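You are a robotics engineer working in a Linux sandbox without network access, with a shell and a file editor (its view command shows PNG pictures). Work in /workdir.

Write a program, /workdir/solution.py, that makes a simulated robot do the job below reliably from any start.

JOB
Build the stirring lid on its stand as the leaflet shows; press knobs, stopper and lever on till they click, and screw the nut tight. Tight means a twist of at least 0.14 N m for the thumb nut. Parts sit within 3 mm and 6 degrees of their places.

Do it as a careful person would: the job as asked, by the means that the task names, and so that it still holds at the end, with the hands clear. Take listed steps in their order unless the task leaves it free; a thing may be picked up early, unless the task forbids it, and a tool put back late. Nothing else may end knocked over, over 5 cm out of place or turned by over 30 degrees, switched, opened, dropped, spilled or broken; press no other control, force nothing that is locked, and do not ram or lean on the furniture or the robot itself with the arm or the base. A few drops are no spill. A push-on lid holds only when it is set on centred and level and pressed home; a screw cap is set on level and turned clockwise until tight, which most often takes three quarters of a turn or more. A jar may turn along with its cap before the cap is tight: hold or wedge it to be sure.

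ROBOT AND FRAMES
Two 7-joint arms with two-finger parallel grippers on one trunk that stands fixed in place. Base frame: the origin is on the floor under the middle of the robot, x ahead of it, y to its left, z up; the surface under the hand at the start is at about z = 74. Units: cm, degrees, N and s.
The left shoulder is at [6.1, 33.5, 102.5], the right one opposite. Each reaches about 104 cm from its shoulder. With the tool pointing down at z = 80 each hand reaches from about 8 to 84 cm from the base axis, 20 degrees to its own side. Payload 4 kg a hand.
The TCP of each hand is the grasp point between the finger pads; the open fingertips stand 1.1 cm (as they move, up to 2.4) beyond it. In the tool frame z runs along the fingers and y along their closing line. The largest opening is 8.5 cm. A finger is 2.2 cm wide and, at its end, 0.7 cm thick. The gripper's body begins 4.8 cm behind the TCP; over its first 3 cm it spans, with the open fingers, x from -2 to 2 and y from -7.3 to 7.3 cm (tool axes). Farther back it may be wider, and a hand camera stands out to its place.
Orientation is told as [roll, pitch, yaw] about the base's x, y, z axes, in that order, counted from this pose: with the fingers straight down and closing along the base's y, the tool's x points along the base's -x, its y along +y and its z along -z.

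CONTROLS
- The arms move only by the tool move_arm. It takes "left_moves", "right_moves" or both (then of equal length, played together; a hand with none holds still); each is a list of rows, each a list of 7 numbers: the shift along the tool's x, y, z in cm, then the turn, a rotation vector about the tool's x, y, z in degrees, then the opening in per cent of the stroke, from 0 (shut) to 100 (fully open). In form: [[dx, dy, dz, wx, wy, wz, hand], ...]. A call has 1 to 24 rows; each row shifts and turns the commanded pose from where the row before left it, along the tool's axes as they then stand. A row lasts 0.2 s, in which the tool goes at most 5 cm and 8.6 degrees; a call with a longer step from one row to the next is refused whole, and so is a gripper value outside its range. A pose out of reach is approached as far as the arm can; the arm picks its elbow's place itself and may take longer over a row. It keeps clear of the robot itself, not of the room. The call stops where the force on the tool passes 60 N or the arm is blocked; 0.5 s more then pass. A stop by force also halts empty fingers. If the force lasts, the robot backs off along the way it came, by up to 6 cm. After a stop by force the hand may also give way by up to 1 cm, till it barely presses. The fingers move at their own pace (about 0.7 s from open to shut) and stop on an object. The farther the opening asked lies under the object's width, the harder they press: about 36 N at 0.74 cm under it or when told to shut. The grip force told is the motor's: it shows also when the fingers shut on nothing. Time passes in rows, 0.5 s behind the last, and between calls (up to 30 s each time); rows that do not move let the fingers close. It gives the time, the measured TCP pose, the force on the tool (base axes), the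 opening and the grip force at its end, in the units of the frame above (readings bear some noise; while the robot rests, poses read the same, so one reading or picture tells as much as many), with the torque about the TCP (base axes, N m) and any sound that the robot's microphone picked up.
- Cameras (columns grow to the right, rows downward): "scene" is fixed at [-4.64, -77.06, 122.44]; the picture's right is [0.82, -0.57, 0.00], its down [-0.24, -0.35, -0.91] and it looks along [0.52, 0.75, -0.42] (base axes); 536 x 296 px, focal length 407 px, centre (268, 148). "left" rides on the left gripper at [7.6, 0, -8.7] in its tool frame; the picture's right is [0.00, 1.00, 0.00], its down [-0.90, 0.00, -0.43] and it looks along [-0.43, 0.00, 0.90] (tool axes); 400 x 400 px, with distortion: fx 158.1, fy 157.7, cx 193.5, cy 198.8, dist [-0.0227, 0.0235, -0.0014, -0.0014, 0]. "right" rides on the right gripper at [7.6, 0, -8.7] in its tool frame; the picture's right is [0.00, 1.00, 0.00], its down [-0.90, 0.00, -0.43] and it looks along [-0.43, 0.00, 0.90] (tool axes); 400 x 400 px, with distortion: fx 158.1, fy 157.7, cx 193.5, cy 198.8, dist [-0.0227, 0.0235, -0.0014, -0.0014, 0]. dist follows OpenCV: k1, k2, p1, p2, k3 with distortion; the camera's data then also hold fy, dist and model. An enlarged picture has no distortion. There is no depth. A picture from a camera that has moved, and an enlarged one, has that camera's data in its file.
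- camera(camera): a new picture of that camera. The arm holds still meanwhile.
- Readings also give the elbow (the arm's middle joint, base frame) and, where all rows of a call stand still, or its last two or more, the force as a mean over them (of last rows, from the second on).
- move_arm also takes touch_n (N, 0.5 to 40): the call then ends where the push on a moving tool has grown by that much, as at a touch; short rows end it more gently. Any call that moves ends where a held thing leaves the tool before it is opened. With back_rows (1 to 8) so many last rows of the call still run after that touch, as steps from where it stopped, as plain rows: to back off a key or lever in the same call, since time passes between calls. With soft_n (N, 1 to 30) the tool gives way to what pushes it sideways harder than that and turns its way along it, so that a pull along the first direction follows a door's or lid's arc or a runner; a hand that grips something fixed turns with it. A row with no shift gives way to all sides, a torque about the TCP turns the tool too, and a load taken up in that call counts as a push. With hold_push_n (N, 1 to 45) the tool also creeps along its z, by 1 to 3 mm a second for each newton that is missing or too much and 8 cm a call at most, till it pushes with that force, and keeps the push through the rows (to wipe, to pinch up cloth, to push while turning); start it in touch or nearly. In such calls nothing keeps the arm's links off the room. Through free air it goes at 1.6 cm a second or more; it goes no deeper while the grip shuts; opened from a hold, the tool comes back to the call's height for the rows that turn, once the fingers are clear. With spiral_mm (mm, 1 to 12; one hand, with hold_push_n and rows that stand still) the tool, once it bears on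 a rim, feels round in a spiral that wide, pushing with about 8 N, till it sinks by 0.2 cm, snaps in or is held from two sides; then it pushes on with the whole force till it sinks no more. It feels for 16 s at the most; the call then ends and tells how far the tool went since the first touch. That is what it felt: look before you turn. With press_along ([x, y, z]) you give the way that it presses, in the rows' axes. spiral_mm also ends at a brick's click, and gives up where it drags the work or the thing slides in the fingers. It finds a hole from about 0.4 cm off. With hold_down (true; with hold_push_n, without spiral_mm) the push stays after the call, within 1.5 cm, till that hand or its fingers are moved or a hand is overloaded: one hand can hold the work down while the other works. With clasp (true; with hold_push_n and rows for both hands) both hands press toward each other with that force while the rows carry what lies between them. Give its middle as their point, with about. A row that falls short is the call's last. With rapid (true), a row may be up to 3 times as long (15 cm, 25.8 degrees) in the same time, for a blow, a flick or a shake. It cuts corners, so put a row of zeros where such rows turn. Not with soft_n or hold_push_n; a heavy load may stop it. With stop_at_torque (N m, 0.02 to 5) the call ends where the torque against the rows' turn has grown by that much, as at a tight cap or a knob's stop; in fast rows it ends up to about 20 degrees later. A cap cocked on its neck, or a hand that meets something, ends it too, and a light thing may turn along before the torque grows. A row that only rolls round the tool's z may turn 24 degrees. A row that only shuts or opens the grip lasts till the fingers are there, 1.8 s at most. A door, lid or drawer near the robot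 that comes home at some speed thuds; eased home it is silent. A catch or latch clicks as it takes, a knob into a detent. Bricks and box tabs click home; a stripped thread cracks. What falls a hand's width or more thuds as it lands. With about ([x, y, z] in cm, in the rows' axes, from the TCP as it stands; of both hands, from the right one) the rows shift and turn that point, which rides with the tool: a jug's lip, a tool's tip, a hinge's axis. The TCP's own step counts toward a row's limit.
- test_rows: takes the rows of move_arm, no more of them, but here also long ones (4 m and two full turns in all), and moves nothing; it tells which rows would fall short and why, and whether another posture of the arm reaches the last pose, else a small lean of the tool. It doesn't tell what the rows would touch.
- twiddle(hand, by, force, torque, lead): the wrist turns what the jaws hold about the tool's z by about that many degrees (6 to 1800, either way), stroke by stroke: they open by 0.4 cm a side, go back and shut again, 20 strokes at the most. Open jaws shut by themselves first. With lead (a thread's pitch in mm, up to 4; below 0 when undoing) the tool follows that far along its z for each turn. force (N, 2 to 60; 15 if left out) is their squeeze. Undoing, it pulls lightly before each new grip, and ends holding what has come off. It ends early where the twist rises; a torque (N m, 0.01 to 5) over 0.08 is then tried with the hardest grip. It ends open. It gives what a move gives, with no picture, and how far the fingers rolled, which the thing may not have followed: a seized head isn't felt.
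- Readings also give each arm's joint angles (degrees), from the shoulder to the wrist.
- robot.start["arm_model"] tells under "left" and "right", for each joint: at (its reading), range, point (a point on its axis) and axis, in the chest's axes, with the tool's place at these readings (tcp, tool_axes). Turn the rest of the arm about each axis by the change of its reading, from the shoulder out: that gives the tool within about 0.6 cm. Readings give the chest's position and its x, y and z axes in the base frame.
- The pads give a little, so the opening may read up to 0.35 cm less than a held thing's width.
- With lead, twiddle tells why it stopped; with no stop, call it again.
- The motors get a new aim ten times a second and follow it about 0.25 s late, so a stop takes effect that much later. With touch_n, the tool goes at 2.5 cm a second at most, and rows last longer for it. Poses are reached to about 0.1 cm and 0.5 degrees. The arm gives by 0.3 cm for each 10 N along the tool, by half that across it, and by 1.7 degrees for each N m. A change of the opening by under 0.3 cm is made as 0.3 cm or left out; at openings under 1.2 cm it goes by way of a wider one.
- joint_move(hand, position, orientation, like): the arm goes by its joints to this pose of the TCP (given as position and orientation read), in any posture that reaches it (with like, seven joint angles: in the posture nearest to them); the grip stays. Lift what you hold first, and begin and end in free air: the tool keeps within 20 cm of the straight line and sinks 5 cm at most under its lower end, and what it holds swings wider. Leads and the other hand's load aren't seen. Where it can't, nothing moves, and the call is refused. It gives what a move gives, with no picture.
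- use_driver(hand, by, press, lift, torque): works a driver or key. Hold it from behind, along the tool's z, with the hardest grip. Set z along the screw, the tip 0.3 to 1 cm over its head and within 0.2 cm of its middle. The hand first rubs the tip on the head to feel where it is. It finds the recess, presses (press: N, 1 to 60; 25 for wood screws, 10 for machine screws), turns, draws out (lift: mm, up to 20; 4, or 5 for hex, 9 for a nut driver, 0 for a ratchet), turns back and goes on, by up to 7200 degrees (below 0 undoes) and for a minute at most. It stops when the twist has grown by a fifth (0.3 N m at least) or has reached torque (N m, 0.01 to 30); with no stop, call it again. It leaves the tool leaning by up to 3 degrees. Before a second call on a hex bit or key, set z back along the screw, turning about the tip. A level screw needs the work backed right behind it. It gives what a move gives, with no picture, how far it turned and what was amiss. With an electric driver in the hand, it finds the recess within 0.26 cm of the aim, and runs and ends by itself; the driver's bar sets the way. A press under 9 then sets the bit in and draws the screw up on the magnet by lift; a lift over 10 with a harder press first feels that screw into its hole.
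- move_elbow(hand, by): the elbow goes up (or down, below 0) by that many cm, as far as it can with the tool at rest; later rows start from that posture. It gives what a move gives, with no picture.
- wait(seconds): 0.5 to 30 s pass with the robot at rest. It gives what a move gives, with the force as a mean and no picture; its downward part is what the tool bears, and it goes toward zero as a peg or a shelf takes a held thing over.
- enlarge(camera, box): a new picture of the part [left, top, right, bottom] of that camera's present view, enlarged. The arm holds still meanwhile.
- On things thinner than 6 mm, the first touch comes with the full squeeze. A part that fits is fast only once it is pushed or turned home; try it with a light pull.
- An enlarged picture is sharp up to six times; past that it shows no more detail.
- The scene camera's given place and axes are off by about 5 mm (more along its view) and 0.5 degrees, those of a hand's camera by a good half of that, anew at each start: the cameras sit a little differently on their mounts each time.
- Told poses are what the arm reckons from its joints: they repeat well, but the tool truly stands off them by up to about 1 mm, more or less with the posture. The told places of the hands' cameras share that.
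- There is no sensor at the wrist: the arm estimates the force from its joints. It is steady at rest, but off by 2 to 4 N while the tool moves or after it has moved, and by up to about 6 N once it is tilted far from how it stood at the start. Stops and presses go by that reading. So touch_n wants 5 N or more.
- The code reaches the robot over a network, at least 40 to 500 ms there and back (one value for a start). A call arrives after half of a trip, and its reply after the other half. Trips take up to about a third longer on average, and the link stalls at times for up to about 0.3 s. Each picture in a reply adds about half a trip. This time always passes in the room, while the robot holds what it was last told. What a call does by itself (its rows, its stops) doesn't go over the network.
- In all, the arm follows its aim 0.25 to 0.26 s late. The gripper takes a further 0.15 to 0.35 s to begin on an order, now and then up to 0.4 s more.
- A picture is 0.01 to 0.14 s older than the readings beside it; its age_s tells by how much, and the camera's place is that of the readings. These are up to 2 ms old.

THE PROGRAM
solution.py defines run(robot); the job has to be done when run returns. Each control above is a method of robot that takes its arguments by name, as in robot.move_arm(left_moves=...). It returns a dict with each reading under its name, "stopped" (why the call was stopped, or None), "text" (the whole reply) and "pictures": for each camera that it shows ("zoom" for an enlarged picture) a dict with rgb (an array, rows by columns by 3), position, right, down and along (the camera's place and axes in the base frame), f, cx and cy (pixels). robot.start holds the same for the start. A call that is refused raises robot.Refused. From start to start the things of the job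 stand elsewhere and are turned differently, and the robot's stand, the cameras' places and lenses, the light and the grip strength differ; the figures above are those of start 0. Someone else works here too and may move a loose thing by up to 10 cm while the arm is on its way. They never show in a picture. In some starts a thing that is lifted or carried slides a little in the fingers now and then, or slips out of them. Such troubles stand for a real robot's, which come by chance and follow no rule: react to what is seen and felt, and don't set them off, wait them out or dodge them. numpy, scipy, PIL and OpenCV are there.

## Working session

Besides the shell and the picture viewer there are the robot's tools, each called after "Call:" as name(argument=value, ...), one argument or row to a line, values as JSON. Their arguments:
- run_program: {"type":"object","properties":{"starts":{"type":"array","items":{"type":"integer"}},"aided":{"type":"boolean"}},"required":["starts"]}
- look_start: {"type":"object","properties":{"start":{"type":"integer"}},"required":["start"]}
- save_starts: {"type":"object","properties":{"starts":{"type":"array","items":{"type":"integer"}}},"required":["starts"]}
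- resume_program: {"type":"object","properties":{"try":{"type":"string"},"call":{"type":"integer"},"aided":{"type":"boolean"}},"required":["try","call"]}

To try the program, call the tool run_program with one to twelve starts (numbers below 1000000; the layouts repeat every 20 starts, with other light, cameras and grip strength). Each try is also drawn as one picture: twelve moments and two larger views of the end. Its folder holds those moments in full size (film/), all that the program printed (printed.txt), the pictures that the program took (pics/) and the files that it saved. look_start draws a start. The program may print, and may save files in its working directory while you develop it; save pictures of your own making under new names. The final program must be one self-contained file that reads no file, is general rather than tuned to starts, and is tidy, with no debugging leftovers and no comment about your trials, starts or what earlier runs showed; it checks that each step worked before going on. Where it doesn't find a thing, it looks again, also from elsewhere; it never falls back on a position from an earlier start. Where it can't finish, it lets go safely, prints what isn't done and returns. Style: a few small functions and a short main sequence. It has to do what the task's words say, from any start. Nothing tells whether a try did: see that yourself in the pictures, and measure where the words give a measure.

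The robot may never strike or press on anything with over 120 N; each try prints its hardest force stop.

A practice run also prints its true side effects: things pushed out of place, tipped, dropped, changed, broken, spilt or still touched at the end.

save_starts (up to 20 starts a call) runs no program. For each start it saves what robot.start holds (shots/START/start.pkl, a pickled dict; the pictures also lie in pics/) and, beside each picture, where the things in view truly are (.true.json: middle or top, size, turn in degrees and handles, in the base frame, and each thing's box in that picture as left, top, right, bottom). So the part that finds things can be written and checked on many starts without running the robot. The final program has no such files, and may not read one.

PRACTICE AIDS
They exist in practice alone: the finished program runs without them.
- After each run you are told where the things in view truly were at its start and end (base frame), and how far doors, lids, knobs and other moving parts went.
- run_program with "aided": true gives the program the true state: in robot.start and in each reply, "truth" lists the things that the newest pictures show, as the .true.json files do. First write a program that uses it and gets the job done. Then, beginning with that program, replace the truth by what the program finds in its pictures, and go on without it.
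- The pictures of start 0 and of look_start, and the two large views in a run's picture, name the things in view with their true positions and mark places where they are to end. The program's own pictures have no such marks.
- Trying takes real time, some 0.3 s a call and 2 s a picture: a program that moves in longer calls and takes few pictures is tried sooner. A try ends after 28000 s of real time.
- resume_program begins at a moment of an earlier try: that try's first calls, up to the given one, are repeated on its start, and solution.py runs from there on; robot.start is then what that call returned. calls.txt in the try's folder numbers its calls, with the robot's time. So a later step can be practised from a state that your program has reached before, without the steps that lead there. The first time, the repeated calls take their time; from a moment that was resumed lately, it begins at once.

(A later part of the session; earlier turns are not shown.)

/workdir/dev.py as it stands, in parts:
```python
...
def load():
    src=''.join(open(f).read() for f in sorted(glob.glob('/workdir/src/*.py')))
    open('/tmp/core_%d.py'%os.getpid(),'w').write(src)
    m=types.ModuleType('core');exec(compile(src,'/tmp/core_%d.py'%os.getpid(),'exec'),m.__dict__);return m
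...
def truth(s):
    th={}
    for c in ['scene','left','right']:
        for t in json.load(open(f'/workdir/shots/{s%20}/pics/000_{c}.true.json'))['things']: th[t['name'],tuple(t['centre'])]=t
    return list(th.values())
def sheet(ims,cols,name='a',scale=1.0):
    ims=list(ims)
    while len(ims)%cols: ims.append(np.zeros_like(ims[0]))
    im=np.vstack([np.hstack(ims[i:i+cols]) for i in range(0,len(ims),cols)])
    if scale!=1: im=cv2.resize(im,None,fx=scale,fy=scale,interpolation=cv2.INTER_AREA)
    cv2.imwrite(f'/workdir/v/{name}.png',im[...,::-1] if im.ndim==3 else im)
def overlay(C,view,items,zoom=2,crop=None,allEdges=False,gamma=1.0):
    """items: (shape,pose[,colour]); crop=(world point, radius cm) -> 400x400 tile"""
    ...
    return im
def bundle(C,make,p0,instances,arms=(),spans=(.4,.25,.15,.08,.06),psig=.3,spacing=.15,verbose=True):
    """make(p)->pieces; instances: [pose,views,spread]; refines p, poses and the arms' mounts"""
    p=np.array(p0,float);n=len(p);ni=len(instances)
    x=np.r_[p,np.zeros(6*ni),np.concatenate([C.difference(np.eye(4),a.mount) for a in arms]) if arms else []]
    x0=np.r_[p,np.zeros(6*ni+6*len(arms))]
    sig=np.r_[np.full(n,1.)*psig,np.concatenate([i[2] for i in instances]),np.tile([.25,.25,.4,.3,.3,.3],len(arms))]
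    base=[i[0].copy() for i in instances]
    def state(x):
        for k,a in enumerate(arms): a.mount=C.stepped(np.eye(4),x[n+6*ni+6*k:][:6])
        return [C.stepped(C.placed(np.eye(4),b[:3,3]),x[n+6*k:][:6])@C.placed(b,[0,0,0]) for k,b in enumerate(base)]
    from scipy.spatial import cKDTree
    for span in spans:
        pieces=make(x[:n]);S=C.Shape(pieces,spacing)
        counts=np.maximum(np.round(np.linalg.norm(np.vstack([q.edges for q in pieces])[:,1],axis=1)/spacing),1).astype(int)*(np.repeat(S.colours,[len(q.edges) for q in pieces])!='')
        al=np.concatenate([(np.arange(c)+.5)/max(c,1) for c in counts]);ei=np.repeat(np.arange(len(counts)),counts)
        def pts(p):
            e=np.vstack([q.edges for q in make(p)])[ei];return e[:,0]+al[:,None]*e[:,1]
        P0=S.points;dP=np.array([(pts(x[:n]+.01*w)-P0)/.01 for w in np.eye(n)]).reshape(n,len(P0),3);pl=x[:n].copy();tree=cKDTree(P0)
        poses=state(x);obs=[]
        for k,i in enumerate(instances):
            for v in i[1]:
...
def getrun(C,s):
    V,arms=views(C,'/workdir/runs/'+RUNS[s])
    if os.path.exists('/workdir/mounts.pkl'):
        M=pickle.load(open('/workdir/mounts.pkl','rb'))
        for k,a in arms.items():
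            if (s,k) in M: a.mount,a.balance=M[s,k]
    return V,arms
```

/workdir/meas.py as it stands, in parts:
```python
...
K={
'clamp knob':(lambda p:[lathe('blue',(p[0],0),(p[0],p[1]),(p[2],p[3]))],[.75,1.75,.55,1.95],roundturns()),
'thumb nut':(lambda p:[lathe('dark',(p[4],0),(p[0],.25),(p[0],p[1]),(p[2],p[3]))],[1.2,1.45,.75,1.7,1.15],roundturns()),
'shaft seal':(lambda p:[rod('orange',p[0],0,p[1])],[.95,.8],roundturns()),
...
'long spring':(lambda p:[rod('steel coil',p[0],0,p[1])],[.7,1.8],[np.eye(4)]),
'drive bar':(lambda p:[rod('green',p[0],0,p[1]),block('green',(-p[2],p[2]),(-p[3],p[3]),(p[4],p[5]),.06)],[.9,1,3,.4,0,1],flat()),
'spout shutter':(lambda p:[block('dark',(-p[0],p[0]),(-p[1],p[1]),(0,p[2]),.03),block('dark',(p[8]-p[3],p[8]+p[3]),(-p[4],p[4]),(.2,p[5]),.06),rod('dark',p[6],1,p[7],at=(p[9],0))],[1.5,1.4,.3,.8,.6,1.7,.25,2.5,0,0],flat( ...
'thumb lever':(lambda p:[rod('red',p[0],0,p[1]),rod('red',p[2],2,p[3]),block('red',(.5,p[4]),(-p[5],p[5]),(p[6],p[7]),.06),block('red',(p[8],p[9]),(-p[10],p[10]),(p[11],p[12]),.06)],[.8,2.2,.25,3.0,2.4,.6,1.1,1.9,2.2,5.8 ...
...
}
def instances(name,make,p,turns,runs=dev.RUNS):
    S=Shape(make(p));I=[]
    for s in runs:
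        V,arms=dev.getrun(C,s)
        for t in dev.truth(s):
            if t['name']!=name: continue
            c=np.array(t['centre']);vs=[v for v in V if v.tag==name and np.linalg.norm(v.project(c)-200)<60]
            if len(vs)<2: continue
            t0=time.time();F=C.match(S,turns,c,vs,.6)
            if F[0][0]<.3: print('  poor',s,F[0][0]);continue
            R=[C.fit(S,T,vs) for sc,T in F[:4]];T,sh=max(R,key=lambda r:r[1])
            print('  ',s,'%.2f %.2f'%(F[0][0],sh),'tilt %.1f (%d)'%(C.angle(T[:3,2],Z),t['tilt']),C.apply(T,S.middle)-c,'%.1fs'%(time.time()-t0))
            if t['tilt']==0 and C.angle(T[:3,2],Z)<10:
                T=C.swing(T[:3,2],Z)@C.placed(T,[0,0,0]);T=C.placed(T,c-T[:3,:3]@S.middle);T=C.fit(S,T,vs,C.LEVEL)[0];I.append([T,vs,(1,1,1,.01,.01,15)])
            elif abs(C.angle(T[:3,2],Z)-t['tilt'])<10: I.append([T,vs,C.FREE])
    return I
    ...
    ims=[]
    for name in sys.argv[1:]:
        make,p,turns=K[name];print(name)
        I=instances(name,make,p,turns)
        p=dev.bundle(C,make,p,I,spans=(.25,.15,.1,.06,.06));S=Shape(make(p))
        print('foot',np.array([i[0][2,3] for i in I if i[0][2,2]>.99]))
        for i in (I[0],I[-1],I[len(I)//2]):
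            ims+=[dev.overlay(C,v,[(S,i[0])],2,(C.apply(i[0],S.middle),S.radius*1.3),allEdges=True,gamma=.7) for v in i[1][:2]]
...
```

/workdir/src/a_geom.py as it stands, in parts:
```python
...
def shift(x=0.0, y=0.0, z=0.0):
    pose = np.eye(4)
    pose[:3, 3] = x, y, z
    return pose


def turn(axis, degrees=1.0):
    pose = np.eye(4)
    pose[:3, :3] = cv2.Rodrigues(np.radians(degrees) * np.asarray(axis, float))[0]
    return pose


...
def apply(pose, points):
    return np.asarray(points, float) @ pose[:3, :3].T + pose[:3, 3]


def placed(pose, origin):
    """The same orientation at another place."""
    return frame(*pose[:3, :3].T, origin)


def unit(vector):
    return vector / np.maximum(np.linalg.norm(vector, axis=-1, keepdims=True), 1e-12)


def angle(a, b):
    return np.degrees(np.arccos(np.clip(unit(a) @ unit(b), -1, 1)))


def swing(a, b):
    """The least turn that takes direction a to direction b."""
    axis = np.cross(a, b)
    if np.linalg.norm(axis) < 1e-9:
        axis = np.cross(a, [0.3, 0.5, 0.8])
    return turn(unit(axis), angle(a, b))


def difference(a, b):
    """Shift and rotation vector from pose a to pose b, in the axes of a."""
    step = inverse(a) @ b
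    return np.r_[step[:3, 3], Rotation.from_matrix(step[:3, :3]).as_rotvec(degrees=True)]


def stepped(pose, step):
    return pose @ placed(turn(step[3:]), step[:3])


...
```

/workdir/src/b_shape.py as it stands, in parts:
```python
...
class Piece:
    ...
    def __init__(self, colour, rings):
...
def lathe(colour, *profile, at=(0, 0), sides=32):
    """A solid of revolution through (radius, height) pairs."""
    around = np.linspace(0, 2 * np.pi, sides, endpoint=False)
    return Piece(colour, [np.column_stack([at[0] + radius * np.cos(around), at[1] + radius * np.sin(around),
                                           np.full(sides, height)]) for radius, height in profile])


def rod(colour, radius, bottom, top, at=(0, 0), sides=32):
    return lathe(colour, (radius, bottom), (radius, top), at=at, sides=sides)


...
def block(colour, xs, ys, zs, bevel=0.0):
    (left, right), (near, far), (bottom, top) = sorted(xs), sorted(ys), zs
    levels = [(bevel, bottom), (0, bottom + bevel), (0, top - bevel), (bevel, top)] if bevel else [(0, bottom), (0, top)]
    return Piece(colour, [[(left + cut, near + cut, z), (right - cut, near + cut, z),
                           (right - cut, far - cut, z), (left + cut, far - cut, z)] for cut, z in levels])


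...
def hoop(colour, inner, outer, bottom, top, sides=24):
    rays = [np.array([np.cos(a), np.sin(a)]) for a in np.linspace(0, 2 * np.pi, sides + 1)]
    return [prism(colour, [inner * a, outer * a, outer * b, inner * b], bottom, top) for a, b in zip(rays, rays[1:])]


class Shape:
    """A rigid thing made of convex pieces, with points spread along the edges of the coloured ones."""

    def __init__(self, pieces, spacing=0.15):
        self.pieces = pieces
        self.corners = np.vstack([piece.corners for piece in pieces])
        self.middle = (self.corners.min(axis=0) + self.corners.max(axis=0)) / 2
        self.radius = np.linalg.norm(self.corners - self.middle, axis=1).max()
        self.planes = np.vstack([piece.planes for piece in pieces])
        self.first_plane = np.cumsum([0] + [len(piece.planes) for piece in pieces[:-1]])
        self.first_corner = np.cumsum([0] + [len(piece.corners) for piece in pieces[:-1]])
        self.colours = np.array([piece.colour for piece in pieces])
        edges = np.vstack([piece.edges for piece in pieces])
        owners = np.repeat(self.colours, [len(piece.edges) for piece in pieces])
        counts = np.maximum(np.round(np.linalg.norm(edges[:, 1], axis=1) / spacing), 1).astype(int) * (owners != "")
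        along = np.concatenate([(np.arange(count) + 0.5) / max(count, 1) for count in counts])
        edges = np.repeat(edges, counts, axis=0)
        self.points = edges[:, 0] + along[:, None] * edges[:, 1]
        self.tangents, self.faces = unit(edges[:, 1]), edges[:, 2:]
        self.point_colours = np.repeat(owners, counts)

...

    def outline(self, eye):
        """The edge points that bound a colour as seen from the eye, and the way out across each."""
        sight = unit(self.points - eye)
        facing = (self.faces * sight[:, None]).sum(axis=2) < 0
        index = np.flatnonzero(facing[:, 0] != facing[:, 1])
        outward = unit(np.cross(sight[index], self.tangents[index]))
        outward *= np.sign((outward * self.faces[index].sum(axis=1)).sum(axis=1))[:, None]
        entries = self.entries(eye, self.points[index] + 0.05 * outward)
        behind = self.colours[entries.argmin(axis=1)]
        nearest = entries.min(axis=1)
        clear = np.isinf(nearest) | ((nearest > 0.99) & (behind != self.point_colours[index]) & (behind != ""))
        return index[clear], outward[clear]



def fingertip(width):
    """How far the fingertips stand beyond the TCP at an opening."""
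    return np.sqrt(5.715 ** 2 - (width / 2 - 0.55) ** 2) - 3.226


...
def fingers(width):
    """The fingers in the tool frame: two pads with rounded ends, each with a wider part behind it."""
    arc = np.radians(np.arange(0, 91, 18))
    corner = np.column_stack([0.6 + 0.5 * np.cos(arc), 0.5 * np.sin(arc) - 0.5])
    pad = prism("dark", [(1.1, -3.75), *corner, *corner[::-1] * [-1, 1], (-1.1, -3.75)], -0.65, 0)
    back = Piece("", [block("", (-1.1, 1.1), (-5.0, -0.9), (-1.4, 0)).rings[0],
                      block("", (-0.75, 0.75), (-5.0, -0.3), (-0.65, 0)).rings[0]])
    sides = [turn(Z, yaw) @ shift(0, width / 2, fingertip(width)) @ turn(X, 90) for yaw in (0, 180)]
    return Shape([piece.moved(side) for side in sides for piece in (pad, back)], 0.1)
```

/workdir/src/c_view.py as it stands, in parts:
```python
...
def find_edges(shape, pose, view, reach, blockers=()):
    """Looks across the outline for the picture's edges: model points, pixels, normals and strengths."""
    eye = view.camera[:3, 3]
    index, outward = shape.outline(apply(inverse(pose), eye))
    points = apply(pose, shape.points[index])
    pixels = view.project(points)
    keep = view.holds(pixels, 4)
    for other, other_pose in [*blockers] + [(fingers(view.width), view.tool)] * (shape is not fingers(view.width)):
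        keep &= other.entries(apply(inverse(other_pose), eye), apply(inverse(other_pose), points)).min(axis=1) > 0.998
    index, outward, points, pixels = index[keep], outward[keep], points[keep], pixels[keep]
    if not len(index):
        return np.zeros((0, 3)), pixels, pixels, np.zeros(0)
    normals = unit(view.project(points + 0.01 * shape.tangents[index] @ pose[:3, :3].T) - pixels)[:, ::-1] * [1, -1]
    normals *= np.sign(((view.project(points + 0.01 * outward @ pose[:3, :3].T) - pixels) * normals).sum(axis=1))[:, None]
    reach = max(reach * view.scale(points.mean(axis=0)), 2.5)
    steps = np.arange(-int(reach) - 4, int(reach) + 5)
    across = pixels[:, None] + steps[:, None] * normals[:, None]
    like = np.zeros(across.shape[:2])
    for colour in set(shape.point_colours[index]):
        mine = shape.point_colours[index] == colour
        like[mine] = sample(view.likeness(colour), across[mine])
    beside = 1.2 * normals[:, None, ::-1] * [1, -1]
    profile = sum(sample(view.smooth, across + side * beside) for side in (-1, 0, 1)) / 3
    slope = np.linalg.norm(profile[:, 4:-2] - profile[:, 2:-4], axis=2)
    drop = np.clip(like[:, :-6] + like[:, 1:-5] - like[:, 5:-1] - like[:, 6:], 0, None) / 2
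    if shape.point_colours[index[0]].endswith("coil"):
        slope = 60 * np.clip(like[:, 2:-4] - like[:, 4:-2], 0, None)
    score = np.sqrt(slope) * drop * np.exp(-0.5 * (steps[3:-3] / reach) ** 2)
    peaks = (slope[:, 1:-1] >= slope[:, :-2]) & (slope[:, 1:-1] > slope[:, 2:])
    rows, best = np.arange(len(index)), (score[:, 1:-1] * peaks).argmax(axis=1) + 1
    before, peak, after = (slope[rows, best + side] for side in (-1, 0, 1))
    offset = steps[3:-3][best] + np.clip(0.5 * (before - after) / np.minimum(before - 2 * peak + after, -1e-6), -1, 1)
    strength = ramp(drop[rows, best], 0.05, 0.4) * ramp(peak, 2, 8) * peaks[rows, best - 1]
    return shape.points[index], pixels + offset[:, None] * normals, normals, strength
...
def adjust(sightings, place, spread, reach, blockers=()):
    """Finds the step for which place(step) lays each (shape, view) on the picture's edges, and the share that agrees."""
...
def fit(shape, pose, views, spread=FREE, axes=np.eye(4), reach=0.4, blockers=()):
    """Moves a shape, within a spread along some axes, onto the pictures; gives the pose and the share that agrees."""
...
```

View /workdir/v/a.png

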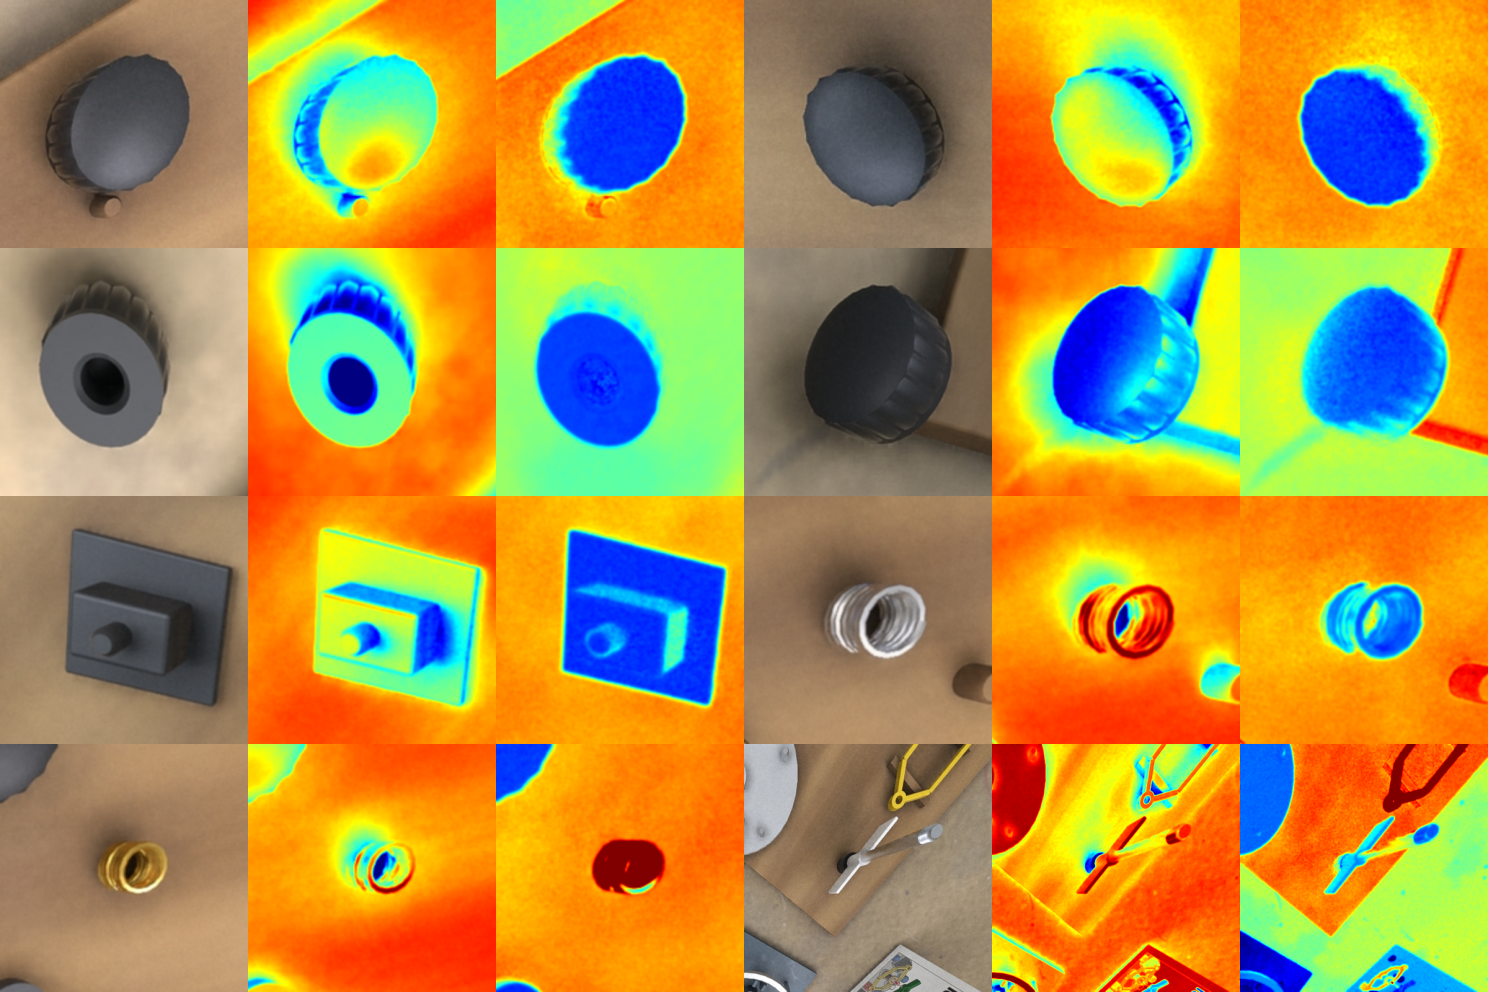

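```bash
cd /workdir && python3 - <<'E'
s=open('src/b_shape.py').read()
a=s.index('    def outline(self, eye):');b=s.index('def fingertip')
s=s[:a]+'''    def outline(self, eye):
        """The edge points to be seen from the eye, the way out across each, and which of them are mere creases."""
        sight = unit(self.points - eye)
        facing = (self.faces * sight[:, None]).sum(axis=2)
        crease = (facing.max(axis=1) < -0.1) & self.sharp
        index = np.flatnonzero((facing[:, 0] * facing[:, 1] < 0) | crease)
        outward = unit(np.cross(sight[index], self.tangents[index]))
        outward *= np.where((outward * self.faces[index].sum(axis=1)).sum(axis=1) < 0, -1, 1)[:, None]
        way_out = np.where(crease[index, None], self.faces[index].sum(axis=1), outward)
        entries = self.entries(eye, self.points[index] + 0.04 * way_out)
        nearest, behind = entries.min(axis=1), self.colours[entries.argmin(axis=1)]
        gap = (nearest - 1) * np.linalg.norm(self.points[index] - eye, axis=1)
        crease = crease[index] | (np.isfinite(gap) & (behind == self.point_colours[index]))
        clear = gap > np.where(facing[index, 0] * facing[index, 1] < 0, 0.25, 0.0)
        return index[clear], outward[clear], crease[clear]


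'''+s[b:]
s=s.replace('''        self.point_colours = np''','''        self.sharp = (self.faces[:, 0] * self.faces[:, 1]).sum(axis=1) < 0.6
        self.point_colours = np''')
open('src/b_shape.py','w').write(s)
s=open('src/c_view.py').read()
s=s.replace('index, outward = shape.outline','index, outward, crease = shape.outline')
s=s.replace('index, outward, points, pixels = index[keep], outward[keep], points[keep], pixels[keep]','index, outward, crease, points, pixels = (values[keep] for values in (index, outward, crease, points, pixels))')
s=s.replace('''    if shape.point_colours[index[0]]''','''    drop[crease] = 0.4 * np.maximum(like[crease, :-6], like[crease, 6:])
    if shape.point_colours[index[0]]''')
open('src/c_view.py','w').write(s)
E
python3 cal.py | cut -c1-100 | awk '$3<0.72'; python3 - <<'E'
import sys;sys.path.insert(0,'/workdir')
import dev,numpy as np
C=dev.load();ims=[]
for s in(1,13,2):
    V,arms=dev.getrun(C,s)
    ims+=[dev.overlay(C,v,[(C.fingers(v.width),v.tool)],zoom=1) for v in V if v.tag=='finger' and v.arm.side=='right']
dev.sheet(ims,6,scale=.7)
E
```

```text
1 left 0.52 [-0.39  0.12  0.27  0.61  1.09 -0.38] [-0.02  0.04 -0.06 -0.   -0.    0.76] [-0.18  0.22
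1 right 0.46 [ 0.2   0.14  0.08  0.65 -1.53  1.82] [-0.02  0.28  0.15 -0.    0.   -2.09] [ 0.46  0.2
2 left 0.65 [-0.06  0.37  0.35  0.88 -0.03  0.31] [ 0.06 -0.   -0.1  -0.   -0.   -0.53] [ 0.04  0.22
2 right 0.54 [-0.03  0.05  0.2   0.09 -0.34  1.13] [ 0.04  0.14  0.12  0.    0.   -0.39] [ 0.03  0.1
4 left 0.37 [ 0.39  0.34  0.23  1.1  -0.73 -0.05] [ 0.24  0.08 -0.46 -0.   -0.   -1.12] [ 0.04  0.36
4 right 0.64 [ 0.01  0.3   0.21  1.14 -0.59 -0.08] [-0.05  0.05  0.21 -0.    0.   -0.47] [ 0.04  0.3
7 right 0.69 [ 0.11  0.29 -0.03  0.7   0.06  0.02] [ 0.02  0.08 -0.16 -0.   -0.   -0.34] [ 0.02  0.2
11 right 0.66 [ 0.22  0.05  0.13  0.18  0.34 -0.05] [-0.05  0.04  0.07  0.   -0.   -0.22] [-0.03  0.
13 left 0.63 [ 0.17  0.15  0.57  0.47 -0.24  0.1 ] [ 0.04  0.07 -0.09 -0.   -0.   -0.5 ] [ 0.04  0.2
13 right 0.45 [ 0.31  0.36  0.27  1.14 -1.59  1.15] [-0.05 -0.02  0.15  0.   -0.   -1.69] [ 0.35  0.
14 left 0.49 [-0.01  0.11  0.28  0.92 -1.26  0.88] [-0.07  0.02  0.23 -0.   -0.   -1.44] [ 0.28  0.2
14 right 0.70 [-0.01  0.18  0.2  -0.02  0.36  0.04] [ 0.02  0.01  0.14 -0.    0.   -0.12] [-0.09  0.
[ 0.01  0.06  0.   -0.   -0.   -0.46  0.05  0.19  0.16  0.6  -0.22  0.27] [0.07 0.06 0.16 0.   0.   
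```

View /workdir/v/a.png

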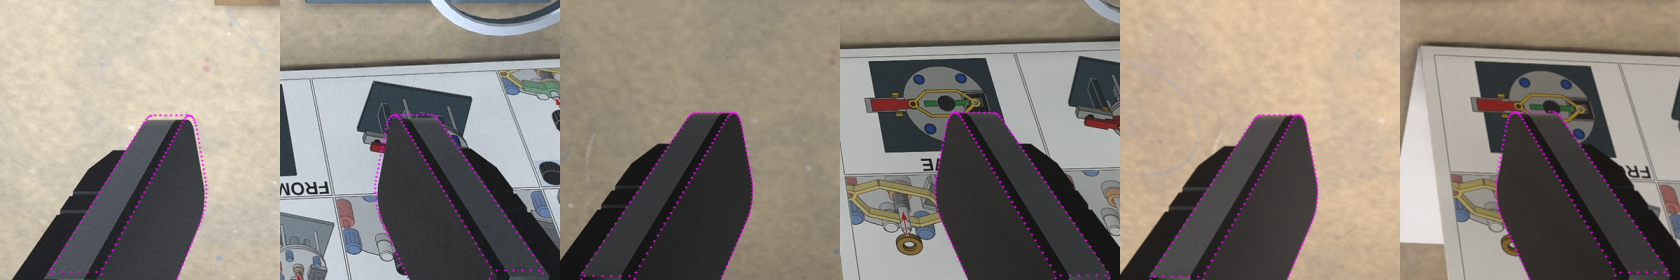

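```bash
cd /workdir && python3 - <<'E'
s=open('src/b_shape.py').read()
s=s.replace('def __init__(self, pieces, spacing=0.15):\n        self.pieces = pieces','def __init__(self, pieces, spacing=0.15, creases=True):\n        self.pieces, self.creases = pieces, creases')
s=s.replace('''        return index[clear], outward[clear], crease[clear]''','''        clear &= self.creases | ~crease
        return index[clear], outward[clear], crease[clear]''')
s=s.replace('for piece in (pad, back)], 0.1)','for piece in (pad, back)], 0.1, creases=False)')
open('src/b_shape.py','w').write(s)
s=open('dev.py').read()
s=s.replace("psig=.3,spacing=.15,verbose=True","psig=.3,spacing=.15,verbose=True,creases=True").replace("S=C.Shape(pieces,spacing)","S=C.Shape(pieces,spacing,creases)")
open('dev.py','w').write(s)
E
cat > cal.py <<'E'
import dev,numpy as np,cv2,pickle,glob,sys
C=dev.load()
np.set_printoptions(precision=3,suppress=True,linewidth=170)
STAND=C.Shape(C.hoop('white',5.02,5.75,8.0,8.02)+[C.block('slate',(-7.25,9.75),(-7,7),(0,.82),.06),C.block('',(6.4,7.6),(-2,2),(0,8.9))],.5,False)
M={};D=[]
for s in dev.RUNS:
    V,arms=dev.getrun(C,s)
    th={t['name']:np.array(t['centre']) for t in dev.truth(s)};w=th['thrust washer']
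    for side,a in arms.items():
        T=C.shift(w[0]+.5,w[1]+16.72,74)@C.turn(C.Z,-90)
        vs=[v for v in V if v.tag=='stand' and v.arm.side==side];fs=[v for v in V if v.tag=='finger' and v.arm.side==side]
        def place(st):
            a.mount=C.stepped(np.eye(4),st[:6]);return [C.stepped(T,st[6:])]*len(vs)+[v.tool for v in fs]
        st0,sh0=C.adjust([(STAND,v) for v in vs],place,(.25,.25,.4,.3,.3,.3,1,1,.01,.01,.01,5),.5)
        base=C.stepped(np.eye(4),st0[:6])
        def place(st):
            a.mount=C.stepped(base,st[:6]);return [C.stepped(T,st[6:])]*len(vs)+[v.tool for v in fs]
        st,sh=C.adjust([(STAND,v) for v in vs]+[(C.fingers(v.width),v) for v in fs],place,(.25,.25,.4,.3,.3,.3,1,1,1,.01,.01,5),.2)
        place(st);M[s,side]=a.mount,a.balance
        d=np.r_[C.difference(C.CAMERA@base,C.CAMERA@a.mount)[3:],(C.CAMERA@a.mount-C.CAMERA@base)[:3,3],st[6:9]];D.append(d)
        print(s,side[0],'%.2f %.2f'%(sh0,sh),d)
print(np.mean(D,0),np.std(D,0))
pickle.dump(M,open('mounts.pkl','wb'))
E
python3 cal.py
python3 - <<'E'
s=open('/workdir/meas.py').read()
s=s.replace("[lathe('blue',(p[0],0),(p[0],p[1]),(p[2],p[3]))],[.75,1.75,.55,1.95]","[lathe('blue',(p[0],p[5]),(p[0],p[1]),(p[2],p[3])),rod('blue',p[4],0,.7)],[.79,1.73,.57,1.95,.75,.6]")
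s=s.replace("[lathe('dark',(p[4],0),(p[0],.25),(p[0],p[1]),(p[2],p[3]))],[1.2,1.45,.75,1.7,1.15]","[lathe('dark',(p[0],.25),(p[0],p[1]),(p[2],p[3])),rod('dark',p[4],0,.4)],[1.23,1.45,.8,1.65,1.19]")
s=s.replace("            print('  ',s,'%.2f","            if '-v' in sys.argv or name in('thumb nut',): print('  ',s,'%.2f")
s=s.replace("    for name in sys.argv[1:]:","    for name in [a for a in sys.argv[1:] if a!='-v']:")
s=s.replace("print('foot',np.array([i[0][2,3] for i in I if i[0][2,2]>.99]))","print('foot',np.array([C.apply(i[0],S.corners)[:,2].min() for i in I]))")
open('/workdir/meas.py','w').write(s)
E
cd /workdir; python3 meas.py 'clamp knob' 'thumb nut' 'shaft seal' 'vent stopper'
```

```text
0 l 0.86 0.84 [ 0.042  0.01   0.005 -0.015 -0.004 -0.04   0.003  0.072  0.037]
0 r 0.86 0.84 [ 0.073  0.19   0.076 -0.025 -0.107 -0.07  -0.     0.025  0.071]
1 l 0.85 0.81 [-0.105  0.16   0.031  0.05  -0.092 -0.007 -0.031  0.056  0.024]
1 r 0.79 0.70 [ 0.375 -0.087  0.023 -0.283 -0.008  0.245  0.02   0.218 -0.173]
2 l 0.85 0.82 [ 0.142  0.18   0.026 -0.063 -0.089 -0.046  0.051 -0.022  0.051]
2 r 0.78 0.76 [-0.052 -0.04   0.264  0.052 -0.039 -0.066  0.066 -0.027  0.068]
4 l 0.82 0.78 [-0.083  0.076  0.021  0.043 -0.071 -0.045 -0.027 -0.008  0.049]
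4 r 0.83 0.81 [ 0.096 -0.089 -0.034 -0.028  0.041 -0.144 -0.042  0.017  0.132]
7 l 0.82 0.82 [ 0.06   0.033  0.07  -0.019 -0.017 -0.066  0.014  0.022  0.071]
7 r 0.84 0.82 [ 0.006  0.083 -0.045 -0.006 -0.048 -0.02   0.003  0.045  0.008]
11 l 0.85 0.84 [-0.056 -0.029  0.043  0.036  0.016 -0.074  0.005  0.049  0.08 ]
11 r 0.82 0.79 [ 0.075  0.233 -0.018  0.03  -0.148 -0.11  -0.041  0.033  0.109]
13 l 0.83 0.82 [-0.062  0.028  0.002  0.031 -0.003 -0.059  0.017  0.045  0.071]
13 r 0.79 0.77 [-0.003  0.065  0.035  0.009 -0.067 -0.069  0.034 -0.07   0.073]
14 l 0.81 0.78 [-0.052  0.161  0.034  0.048 -0.125 -0.067  0.024 -0.031  0.075]
14 r 0.81 0.78 [-0.066  0.088 -0.023  0.041 -0.087 -0.095  0.056 -0.019  0.096]
16 l 0.85 0.85 [-0.046  0.181  0.152  0.038 -0.105 -0.094  0.06   0.052  0.102]
16 r 0.81 0.81 [-0.154  0.003  0.242  0.085 -0.004 -0.094 -0.02   0.033  0.127]
[ 0.01   0.069  0.05   0.001 -0.053 -0.051  0.011  0.027  0.059] [0.117 0.096 0.084 0.078 0.052 0.078 0.033 0.059 0.065]
clamp knob
inliers 0.96 rms 0.88 p [0.792, 1.732, 0.586, 1.951, 0.758, 0.526]
foot [75.18 73.97 74.78 74.9  74.67 73.98 75.13 73.86 75.19 75.16 75.18 75.2  73.89 75.11 75.12 75.1  75.14 75.12 73.99 75.17 75.16 75.17 73.95 75.17 75.13 73.99 73.86 75.2
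 75.12 73.94]
thumb nut
   0 0.77 0.61 tilt 156.9 (0) [0.02 0.14 0.12] 0.4s
   1 0.75 0.27 tilt 85.9 (0) [0.33 0.03 0.21] 0.7s
   2 0.76 0.50 tilt 162.2 (0) [-0.21 -0.02  0.  ] 0.8s
   4 0.82 0.64 tilt 178.4 (180) [ 0.09 -0.    0.07] 0.6s
   7 0.79 0.53 tilt 91.0 (90) [ 0.03 -0.   -0.07] 0.7s
   11 0.77 0.54 tilt 0.6 (180) [-0.01  0.02  0.19] 0.8s
   13 0.82 0.73 tilt 135.9 (46) [ 0.07 -0.01 -0.09] 0.9s
   14 0.78 0.55 tilt 163.3 (0) [-0.17  0.01 -0.  ] 0.8s
   16 0.77 0.55 tilt 158.6 (0) [-0.07  0.06  0.06] 0.8s
inliers 0.94 rms 1.06 p [1.207, 1.501, 1.049, 1.604, 1.207]
foot [74.04 73.92]
shaft seal
inliers 0.99 rms 0.66 p [0.959, 0.805]
foot [75.23 75.15 75.1  73.93 73.98 73.96 75.2 ]
vent stopper
inliers 0.98 rms 0.69 p [0.655, 0.751, 2.072, 0.524, 2.169, 0.293, 0.382, 0.161]
foot [73.98 74.94 75.16 74.01 75.09 75.19 74.01 73.91 73.97]
```

```bash
cd /workdir && sed -i 's/- 3\.226/- 3.266/' src/b_shape.py && python3 cal.py | tail -1 && python3 meas.py 'thrust washer' 'short spring' 'long spring' 'drive bar' 'spout shutter' 'thumb lever' 'link frame' && python3 -c "
import cv2;im=cv2.imread('v/a.png');cv2.imwrite('v/a.png',im[:,:1200])"
```

```text
[ 0.013  0.07   0.05   0.001 -0.053 -0.091  0.009  0.024  0.095] [0.118 0.095 0.08  0.078 0.052 0.078 0.033 0.059 0.065]
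thrust washer
inliers 0.97 rms 0.65 p [1.066, 0.003]
foot [76.32 76.01 76.31 76.33 76.1  76.31 76.34 76.36 76.3 ]
short spring
inliers 0.99 rms 0.58 p [0.454, 1.107]
foot [75.24 74.93 75.26 75.32 75.2  75.28 75.28 75.29]
long spring
inliers 0.96 rms 0.89 p [0.636, 1.612]
foot [75.36 75.08 75.4  75.35 75.24 75.37 75.38 75.39 75.5 ]
drive bar
inliers 0.98 rms 0.76 p [0.904, 1.004, 2.938, 0.375, -0.05, 1.04]
foot [75.18 74.83 75.18 75.19 75.02 75.17 75.2  75.19 75.2 ]
spout shutter
inliers 0.97 rms 0.82 p [1.492, 1.403, -0.191, 0.734, 0.512, 1.543, 0.177, 2.028, -0.002, -0.0]
foot [75.48 75.23 75.54 75.53 75.44 75.49 75.53 75.54 75.47]
thumb lever
inliers 0.97 rms 0.76 p [0.802, 2.205, 0.167, 2.999, 2.37, 0.69, 1.217, 2.081, 2.244, 5.766, 0.875, 1.838, 2.375]
foot [75.21 74.89 75.21 75.19 75.17 75.19 75.24 75.22 75.23]
link frame
inliers 0.98 rms 0.51 p [0.66, 0.675, 4.344, 2.202, 1.896, 0.372, 0.655, 0.407]
foot [76.05 76.01 76.05 76.03 76.04 76.06 76.03 76.02 76.03]
```

View /workdir/v/a.png

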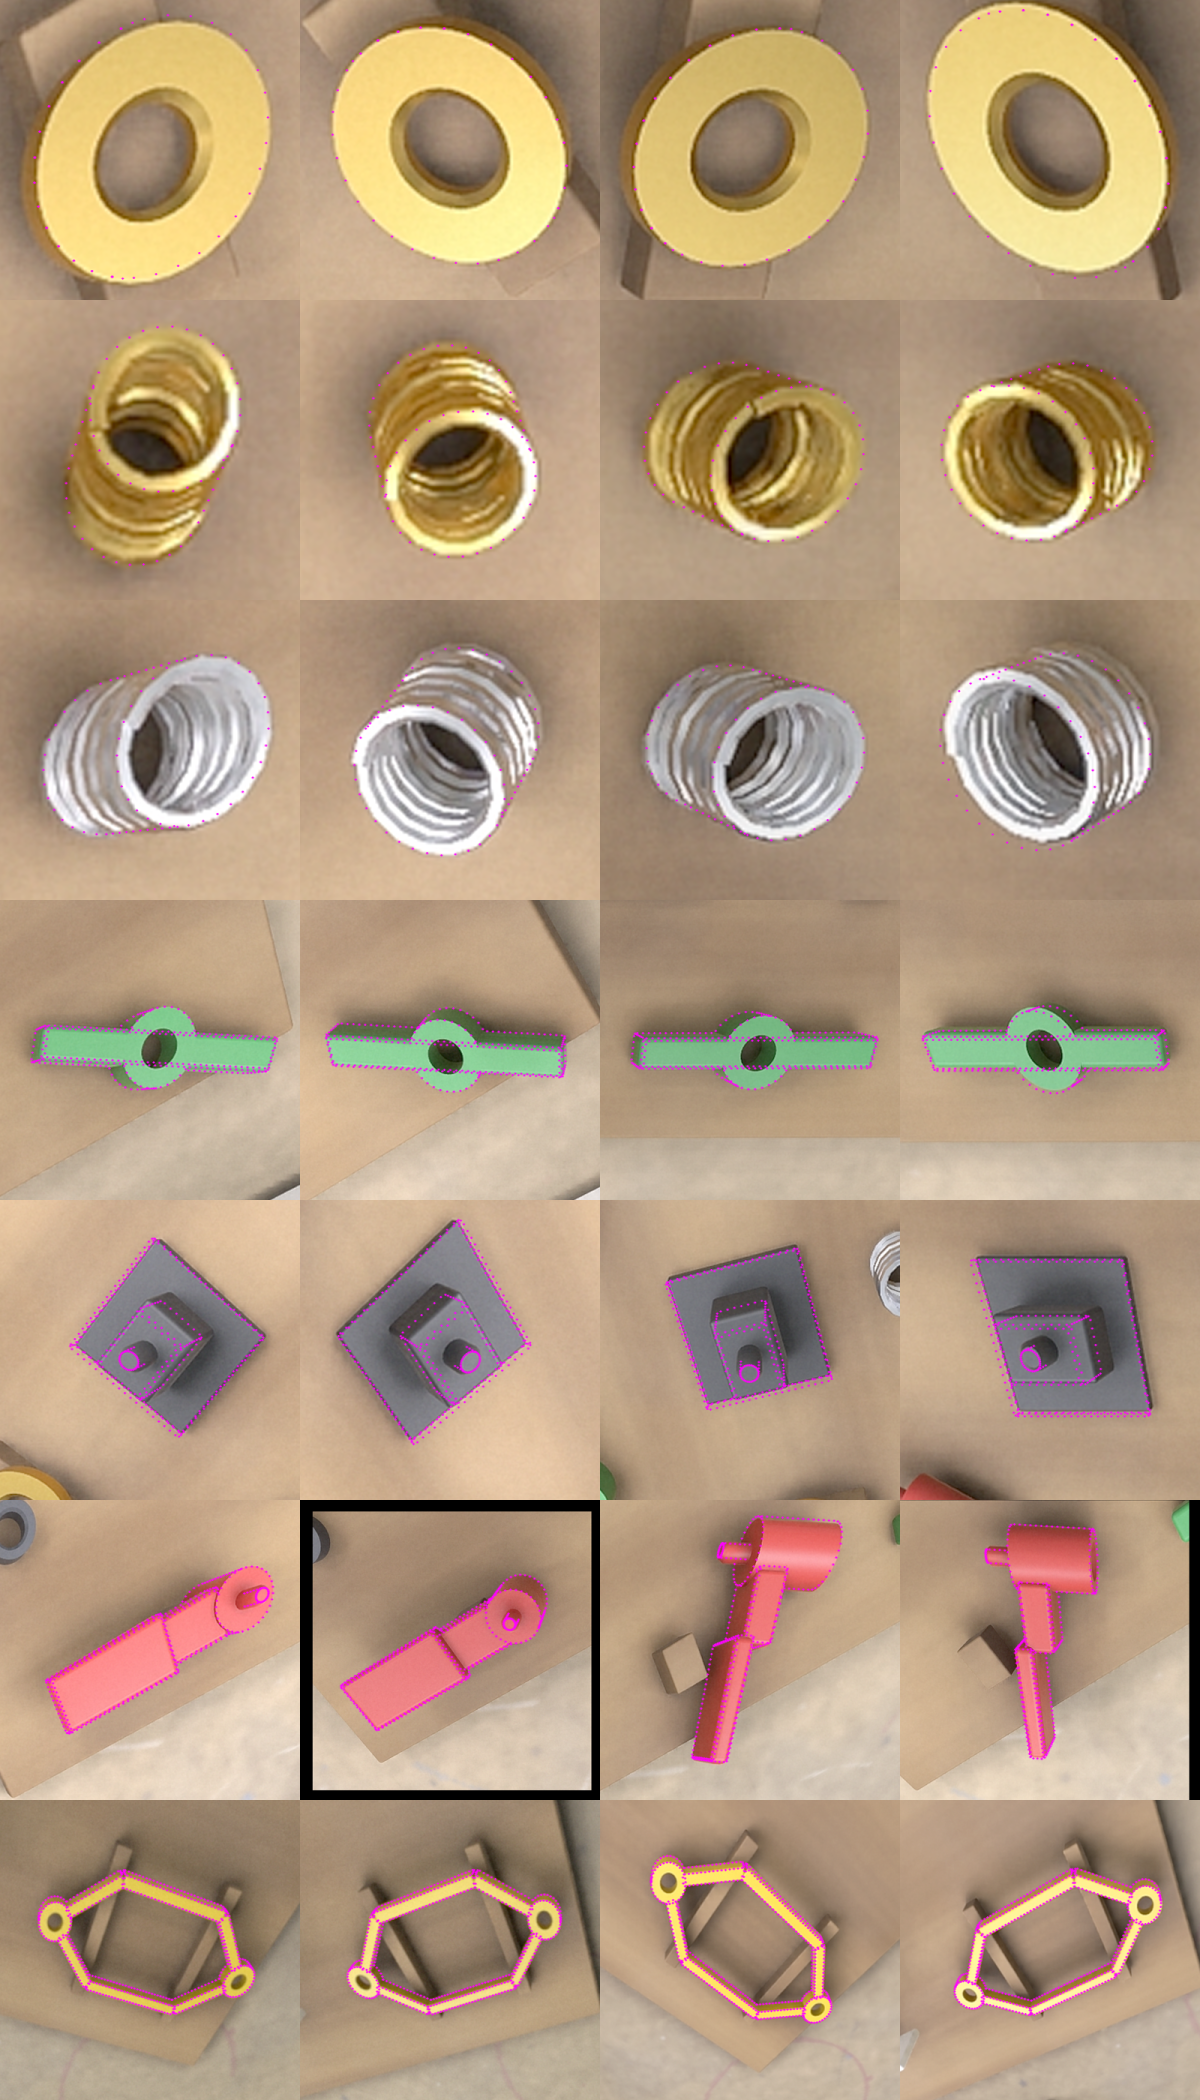

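```bash
cd /workdir && python3 - <<'E'
s=open('src/b_shape.py').read()
a=s.index('    def outline(self, eye):');b=s.index('def fingertip')
s=s[:a]+'''    def outline(self, eye):
        """The edge points seen from the eye, the way out across each, and whether it bounds or creases a colour."""
        sight = unit(self.points - eye)
        facing = -(self.faces * sight[:, None]).sum(axis=2)
        shown = facing > self.sheen * self.sharp[:, None]
        index = np.flatnonzero((shown[:, 0] != shown[:, 1]) | (shown[:, 0] & self.sharp & (facing.min(axis=1) > 0.1)))
        facing, shown, faces = facing[index], shown[index], self.faces[index]
        folded = facing.min(axis=1) > 0
        outward = unit(np.cross(sight[index], self.tangents[index]))
        outward *= np.where((outward * faces[np.arange(len(index)), facing.argmin(axis=1)]).sum(axis=1) < 0, -1, 1)[:, None]
        entries = self.entries(eye, self.points[index] + 0.04 * np.where(folded[:, None], faces.sum(axis=1), outward))
        gap = (entries.min(axis=1) - 1) * np.linalg.norm(self.points[index] - eye, axis=1)
        on_itself = np.isfinite(gap) & ~folded & (self.colours[entries.argmin(axis=1)] == self.point_colours[index])
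        bounds, creases = ~shown.all(axis=1) & ~on_itself, (folded | on_itself) & self.creases
        clear = (gap > 0.25 * ~folded) & (bounds | creases)
        return index[clear], outward[clear], bounds[clear], creases[clear]


'''+s[b:]
s=s.replace('spacing=0.15, creases=True):\n        self.pieces, self.creases = pieces, creases','spacing=0.15, creases=True, sheen=0.0):\n        self.pieces, self.creases, self.sheen = pieces, creases, sheen')
open('src/b_shape.py','w').write(s)
s=open('src/c_view.py').read()
s=s.replace('index, outward, crease = shape.outline','index, outward, bounds, creases = shape.outline')
s=s.replace('index, outward, crease, points, pixels = (values[keep] for values in (index, outward, crease, points, pixels))','index, outward, bounds, creases, points, pixels = (v[keep] for v in (index, outward, bounds, creases, points, pixels))')
s=s.replace('''    drop[crease] = 0.4 * np.maximum(like[crease, :-6], like[crease, 6:])
''','''    drop = drop * bounds[:, None] + 0.45 * np.minimum(like[:, :-6], like[:, 6:]) * creases[:, None]
''')
open('src/c_view.py','w').write(s)
s=open('dev.py').read()
s=s.replace("creases=True):","creases=True,sheen=0):").replace("S=C.Shape(pieces,spacing,creases)","S=C.Shape(pieces,spacing,creases,sheen)")
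open('dev.py','w').write(s)
s=open('meas.py').read()
s=s.replace("runs=dev.RUNS):\n    S=Shape(make(p));I=[]","runs=[s for s in dev.RUNS if s!=1]):\n    S=Shape(make(p),sheen=SH.get(name,0));I=[]")
s=s.replace("def instances","SH={'thumb nut':.55,'thrust washer':.55}\ndef instances")
s=s.replace("""            if t['tilt']==0 and C.angle(T[:3,2],Z)<10:
                T=C.swing(T[:3,2],Z)@C.placed(T,[0,0,0]);T=C.placed(T,c-T[:3,:3]@S.middle);T=C.fit(S,T,vs,C.LEVEL)[0];I.append([T,vs,(1,1,1,.01,.01,15)])
""","""            if t['tilt'] in(0,180):
                T=C.swing(T[:3,2],Z*np.cos(np.radians(t['tilt'])))@C.placed(T,[0,0,0]);T=C.placed(T,c-T[:3,:3]@S.middle)
                if t['tilt']==0: T[2,3]=t['foot_top_z'][0]
                sp=(1,1,.001 if t['tilt']==0 else 1,.01,.01,15);T,sh=C.fit(S,T,vs,sp,reach=.25);I.append([T,vs,sp])
                if name=='thumb nut': print('      level %.2f'%sh)
""")
s=s.replace("            elif abs(C.angle(T[:3,2],Z)-t['tilt'])<10: I.append([T,vs,C.FREE])","""            else:
                if name=='thumb nut':
                    T=max([C.fit(S,T@shift(*S.middle)@turn(X,a)@shift(*-S.middle),vs) for a in(0,180)],key=lambda r:r[1]-10*(abs(C.angle(r[0][:3,2],Z)-t['tilt'])>10))[0]
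                if abs(C.angle(T[:3,2],Z)-t['tilt'])<10: I.append([T,vs,C.FREE])""")
s=s.replace("spans=(.25,.15,.1,.06,.06));S=Shape(make(p))","spans=(.2,.15,.1,.06,.06),sheen=SH.get(name,0));S=Shape(make(p),sheen=SH.get(name,0))")
s=s.replace("[1.5,1.4,.3,.8,.6,1.7,.25,2.5,0,0]","[1.5,1.4,.3,.8,.55,1.7,.22,2.5,0,0]").replace("rod('dark',p[6],1,p[7],at=(p[9],0))","lathe('dark',(p[6],1),(p[6],p[7]-.15),(p[6]-.06,p[7]),at=(p[9],0))")
s=s.replace("block('green',(-p[2],p[2]),(-p[3],p[3]),(p[4],p[5]),.06)],[.9,1,3,.4,0,1]","*[block('green',(k*.7,k*p[2]),(-p[3],p[3]),(p[4],p[5])) for k in(-1,1)]],[.9,1,3,.4,0.02,.98]")
s=s.replace("for i in (I[0],I[-1],I[len(I)//2]):","for i in (I[0],I[3],I[5]):")
open('meas.py','w').write(s)
E
python3 meas.py 'thrust washer' 'thumb nut' 'spout shutter' 'drive bar'
```

```text
thrust washer
inliers 0.96 rms 0.69 p [1.06, 0.428]
foot [75.9 75.9 75.9 75.9 75.9 75.9 75.9 75.9]
thumb nut
   0 0.78 0.73 tilt 164.4 (0) [-0.    0.1   0.08] 0.6s
      level 0.58
   2 0.76 0.51 tilt 156.2 (0) [-0.23 -0.01  0.08] 0.8s
      level 0.56
   4 0.82 0.79 tilt 177.7 (180) [ 0.07 -0.01  0.16] 0.6s
      level 0.75
   7 0.79 0.59 tilt 91.3 (90) [ 0.03 -0.01 -0.05] 0.7s
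   11 0.77 0.72 tilt 2.0 (180) [0.01 0.02 0.24] 0.8s
      level 0.76
   13 0.82 0.75 tilt 135.8 (46) [ 0.08 -0.01 -0.05] 0.7s
   14 0.78 0.56 tilt 155.0 (0) [-0.2  -0.    0.11] 0.7s
      level 0.58
   16 0.77 0.56 tilt 152.3 (0) [-0.09  0.07  0.16] 0.8s
      level 0.58
inliers 0.94 rms 1.04 p [1.22, 1.537, 0.957, 1.678, 1.208]
foot [75.2  75.2  74.09 73.91 73.96 74.05 75.2  75.2 ]
spout shutter
inliers 0.94 rms 0.93 p [1.425, 1.382, 0.469, 0.845, 0.59, 1.571, 0.233, 2.542, -0.027, -0.024]
foot [75.2 75.2 75.2 75.2 75.2 75.2 75.2 75.2]
drive bar
inliers 0.96 rms 0.83 p [0.901, 1.036, 2.943, 0.364, -0.02, 1.02]
foot [75.18 75.18 75.18 75.18 75.18 75.18 75.18 75.18]
```

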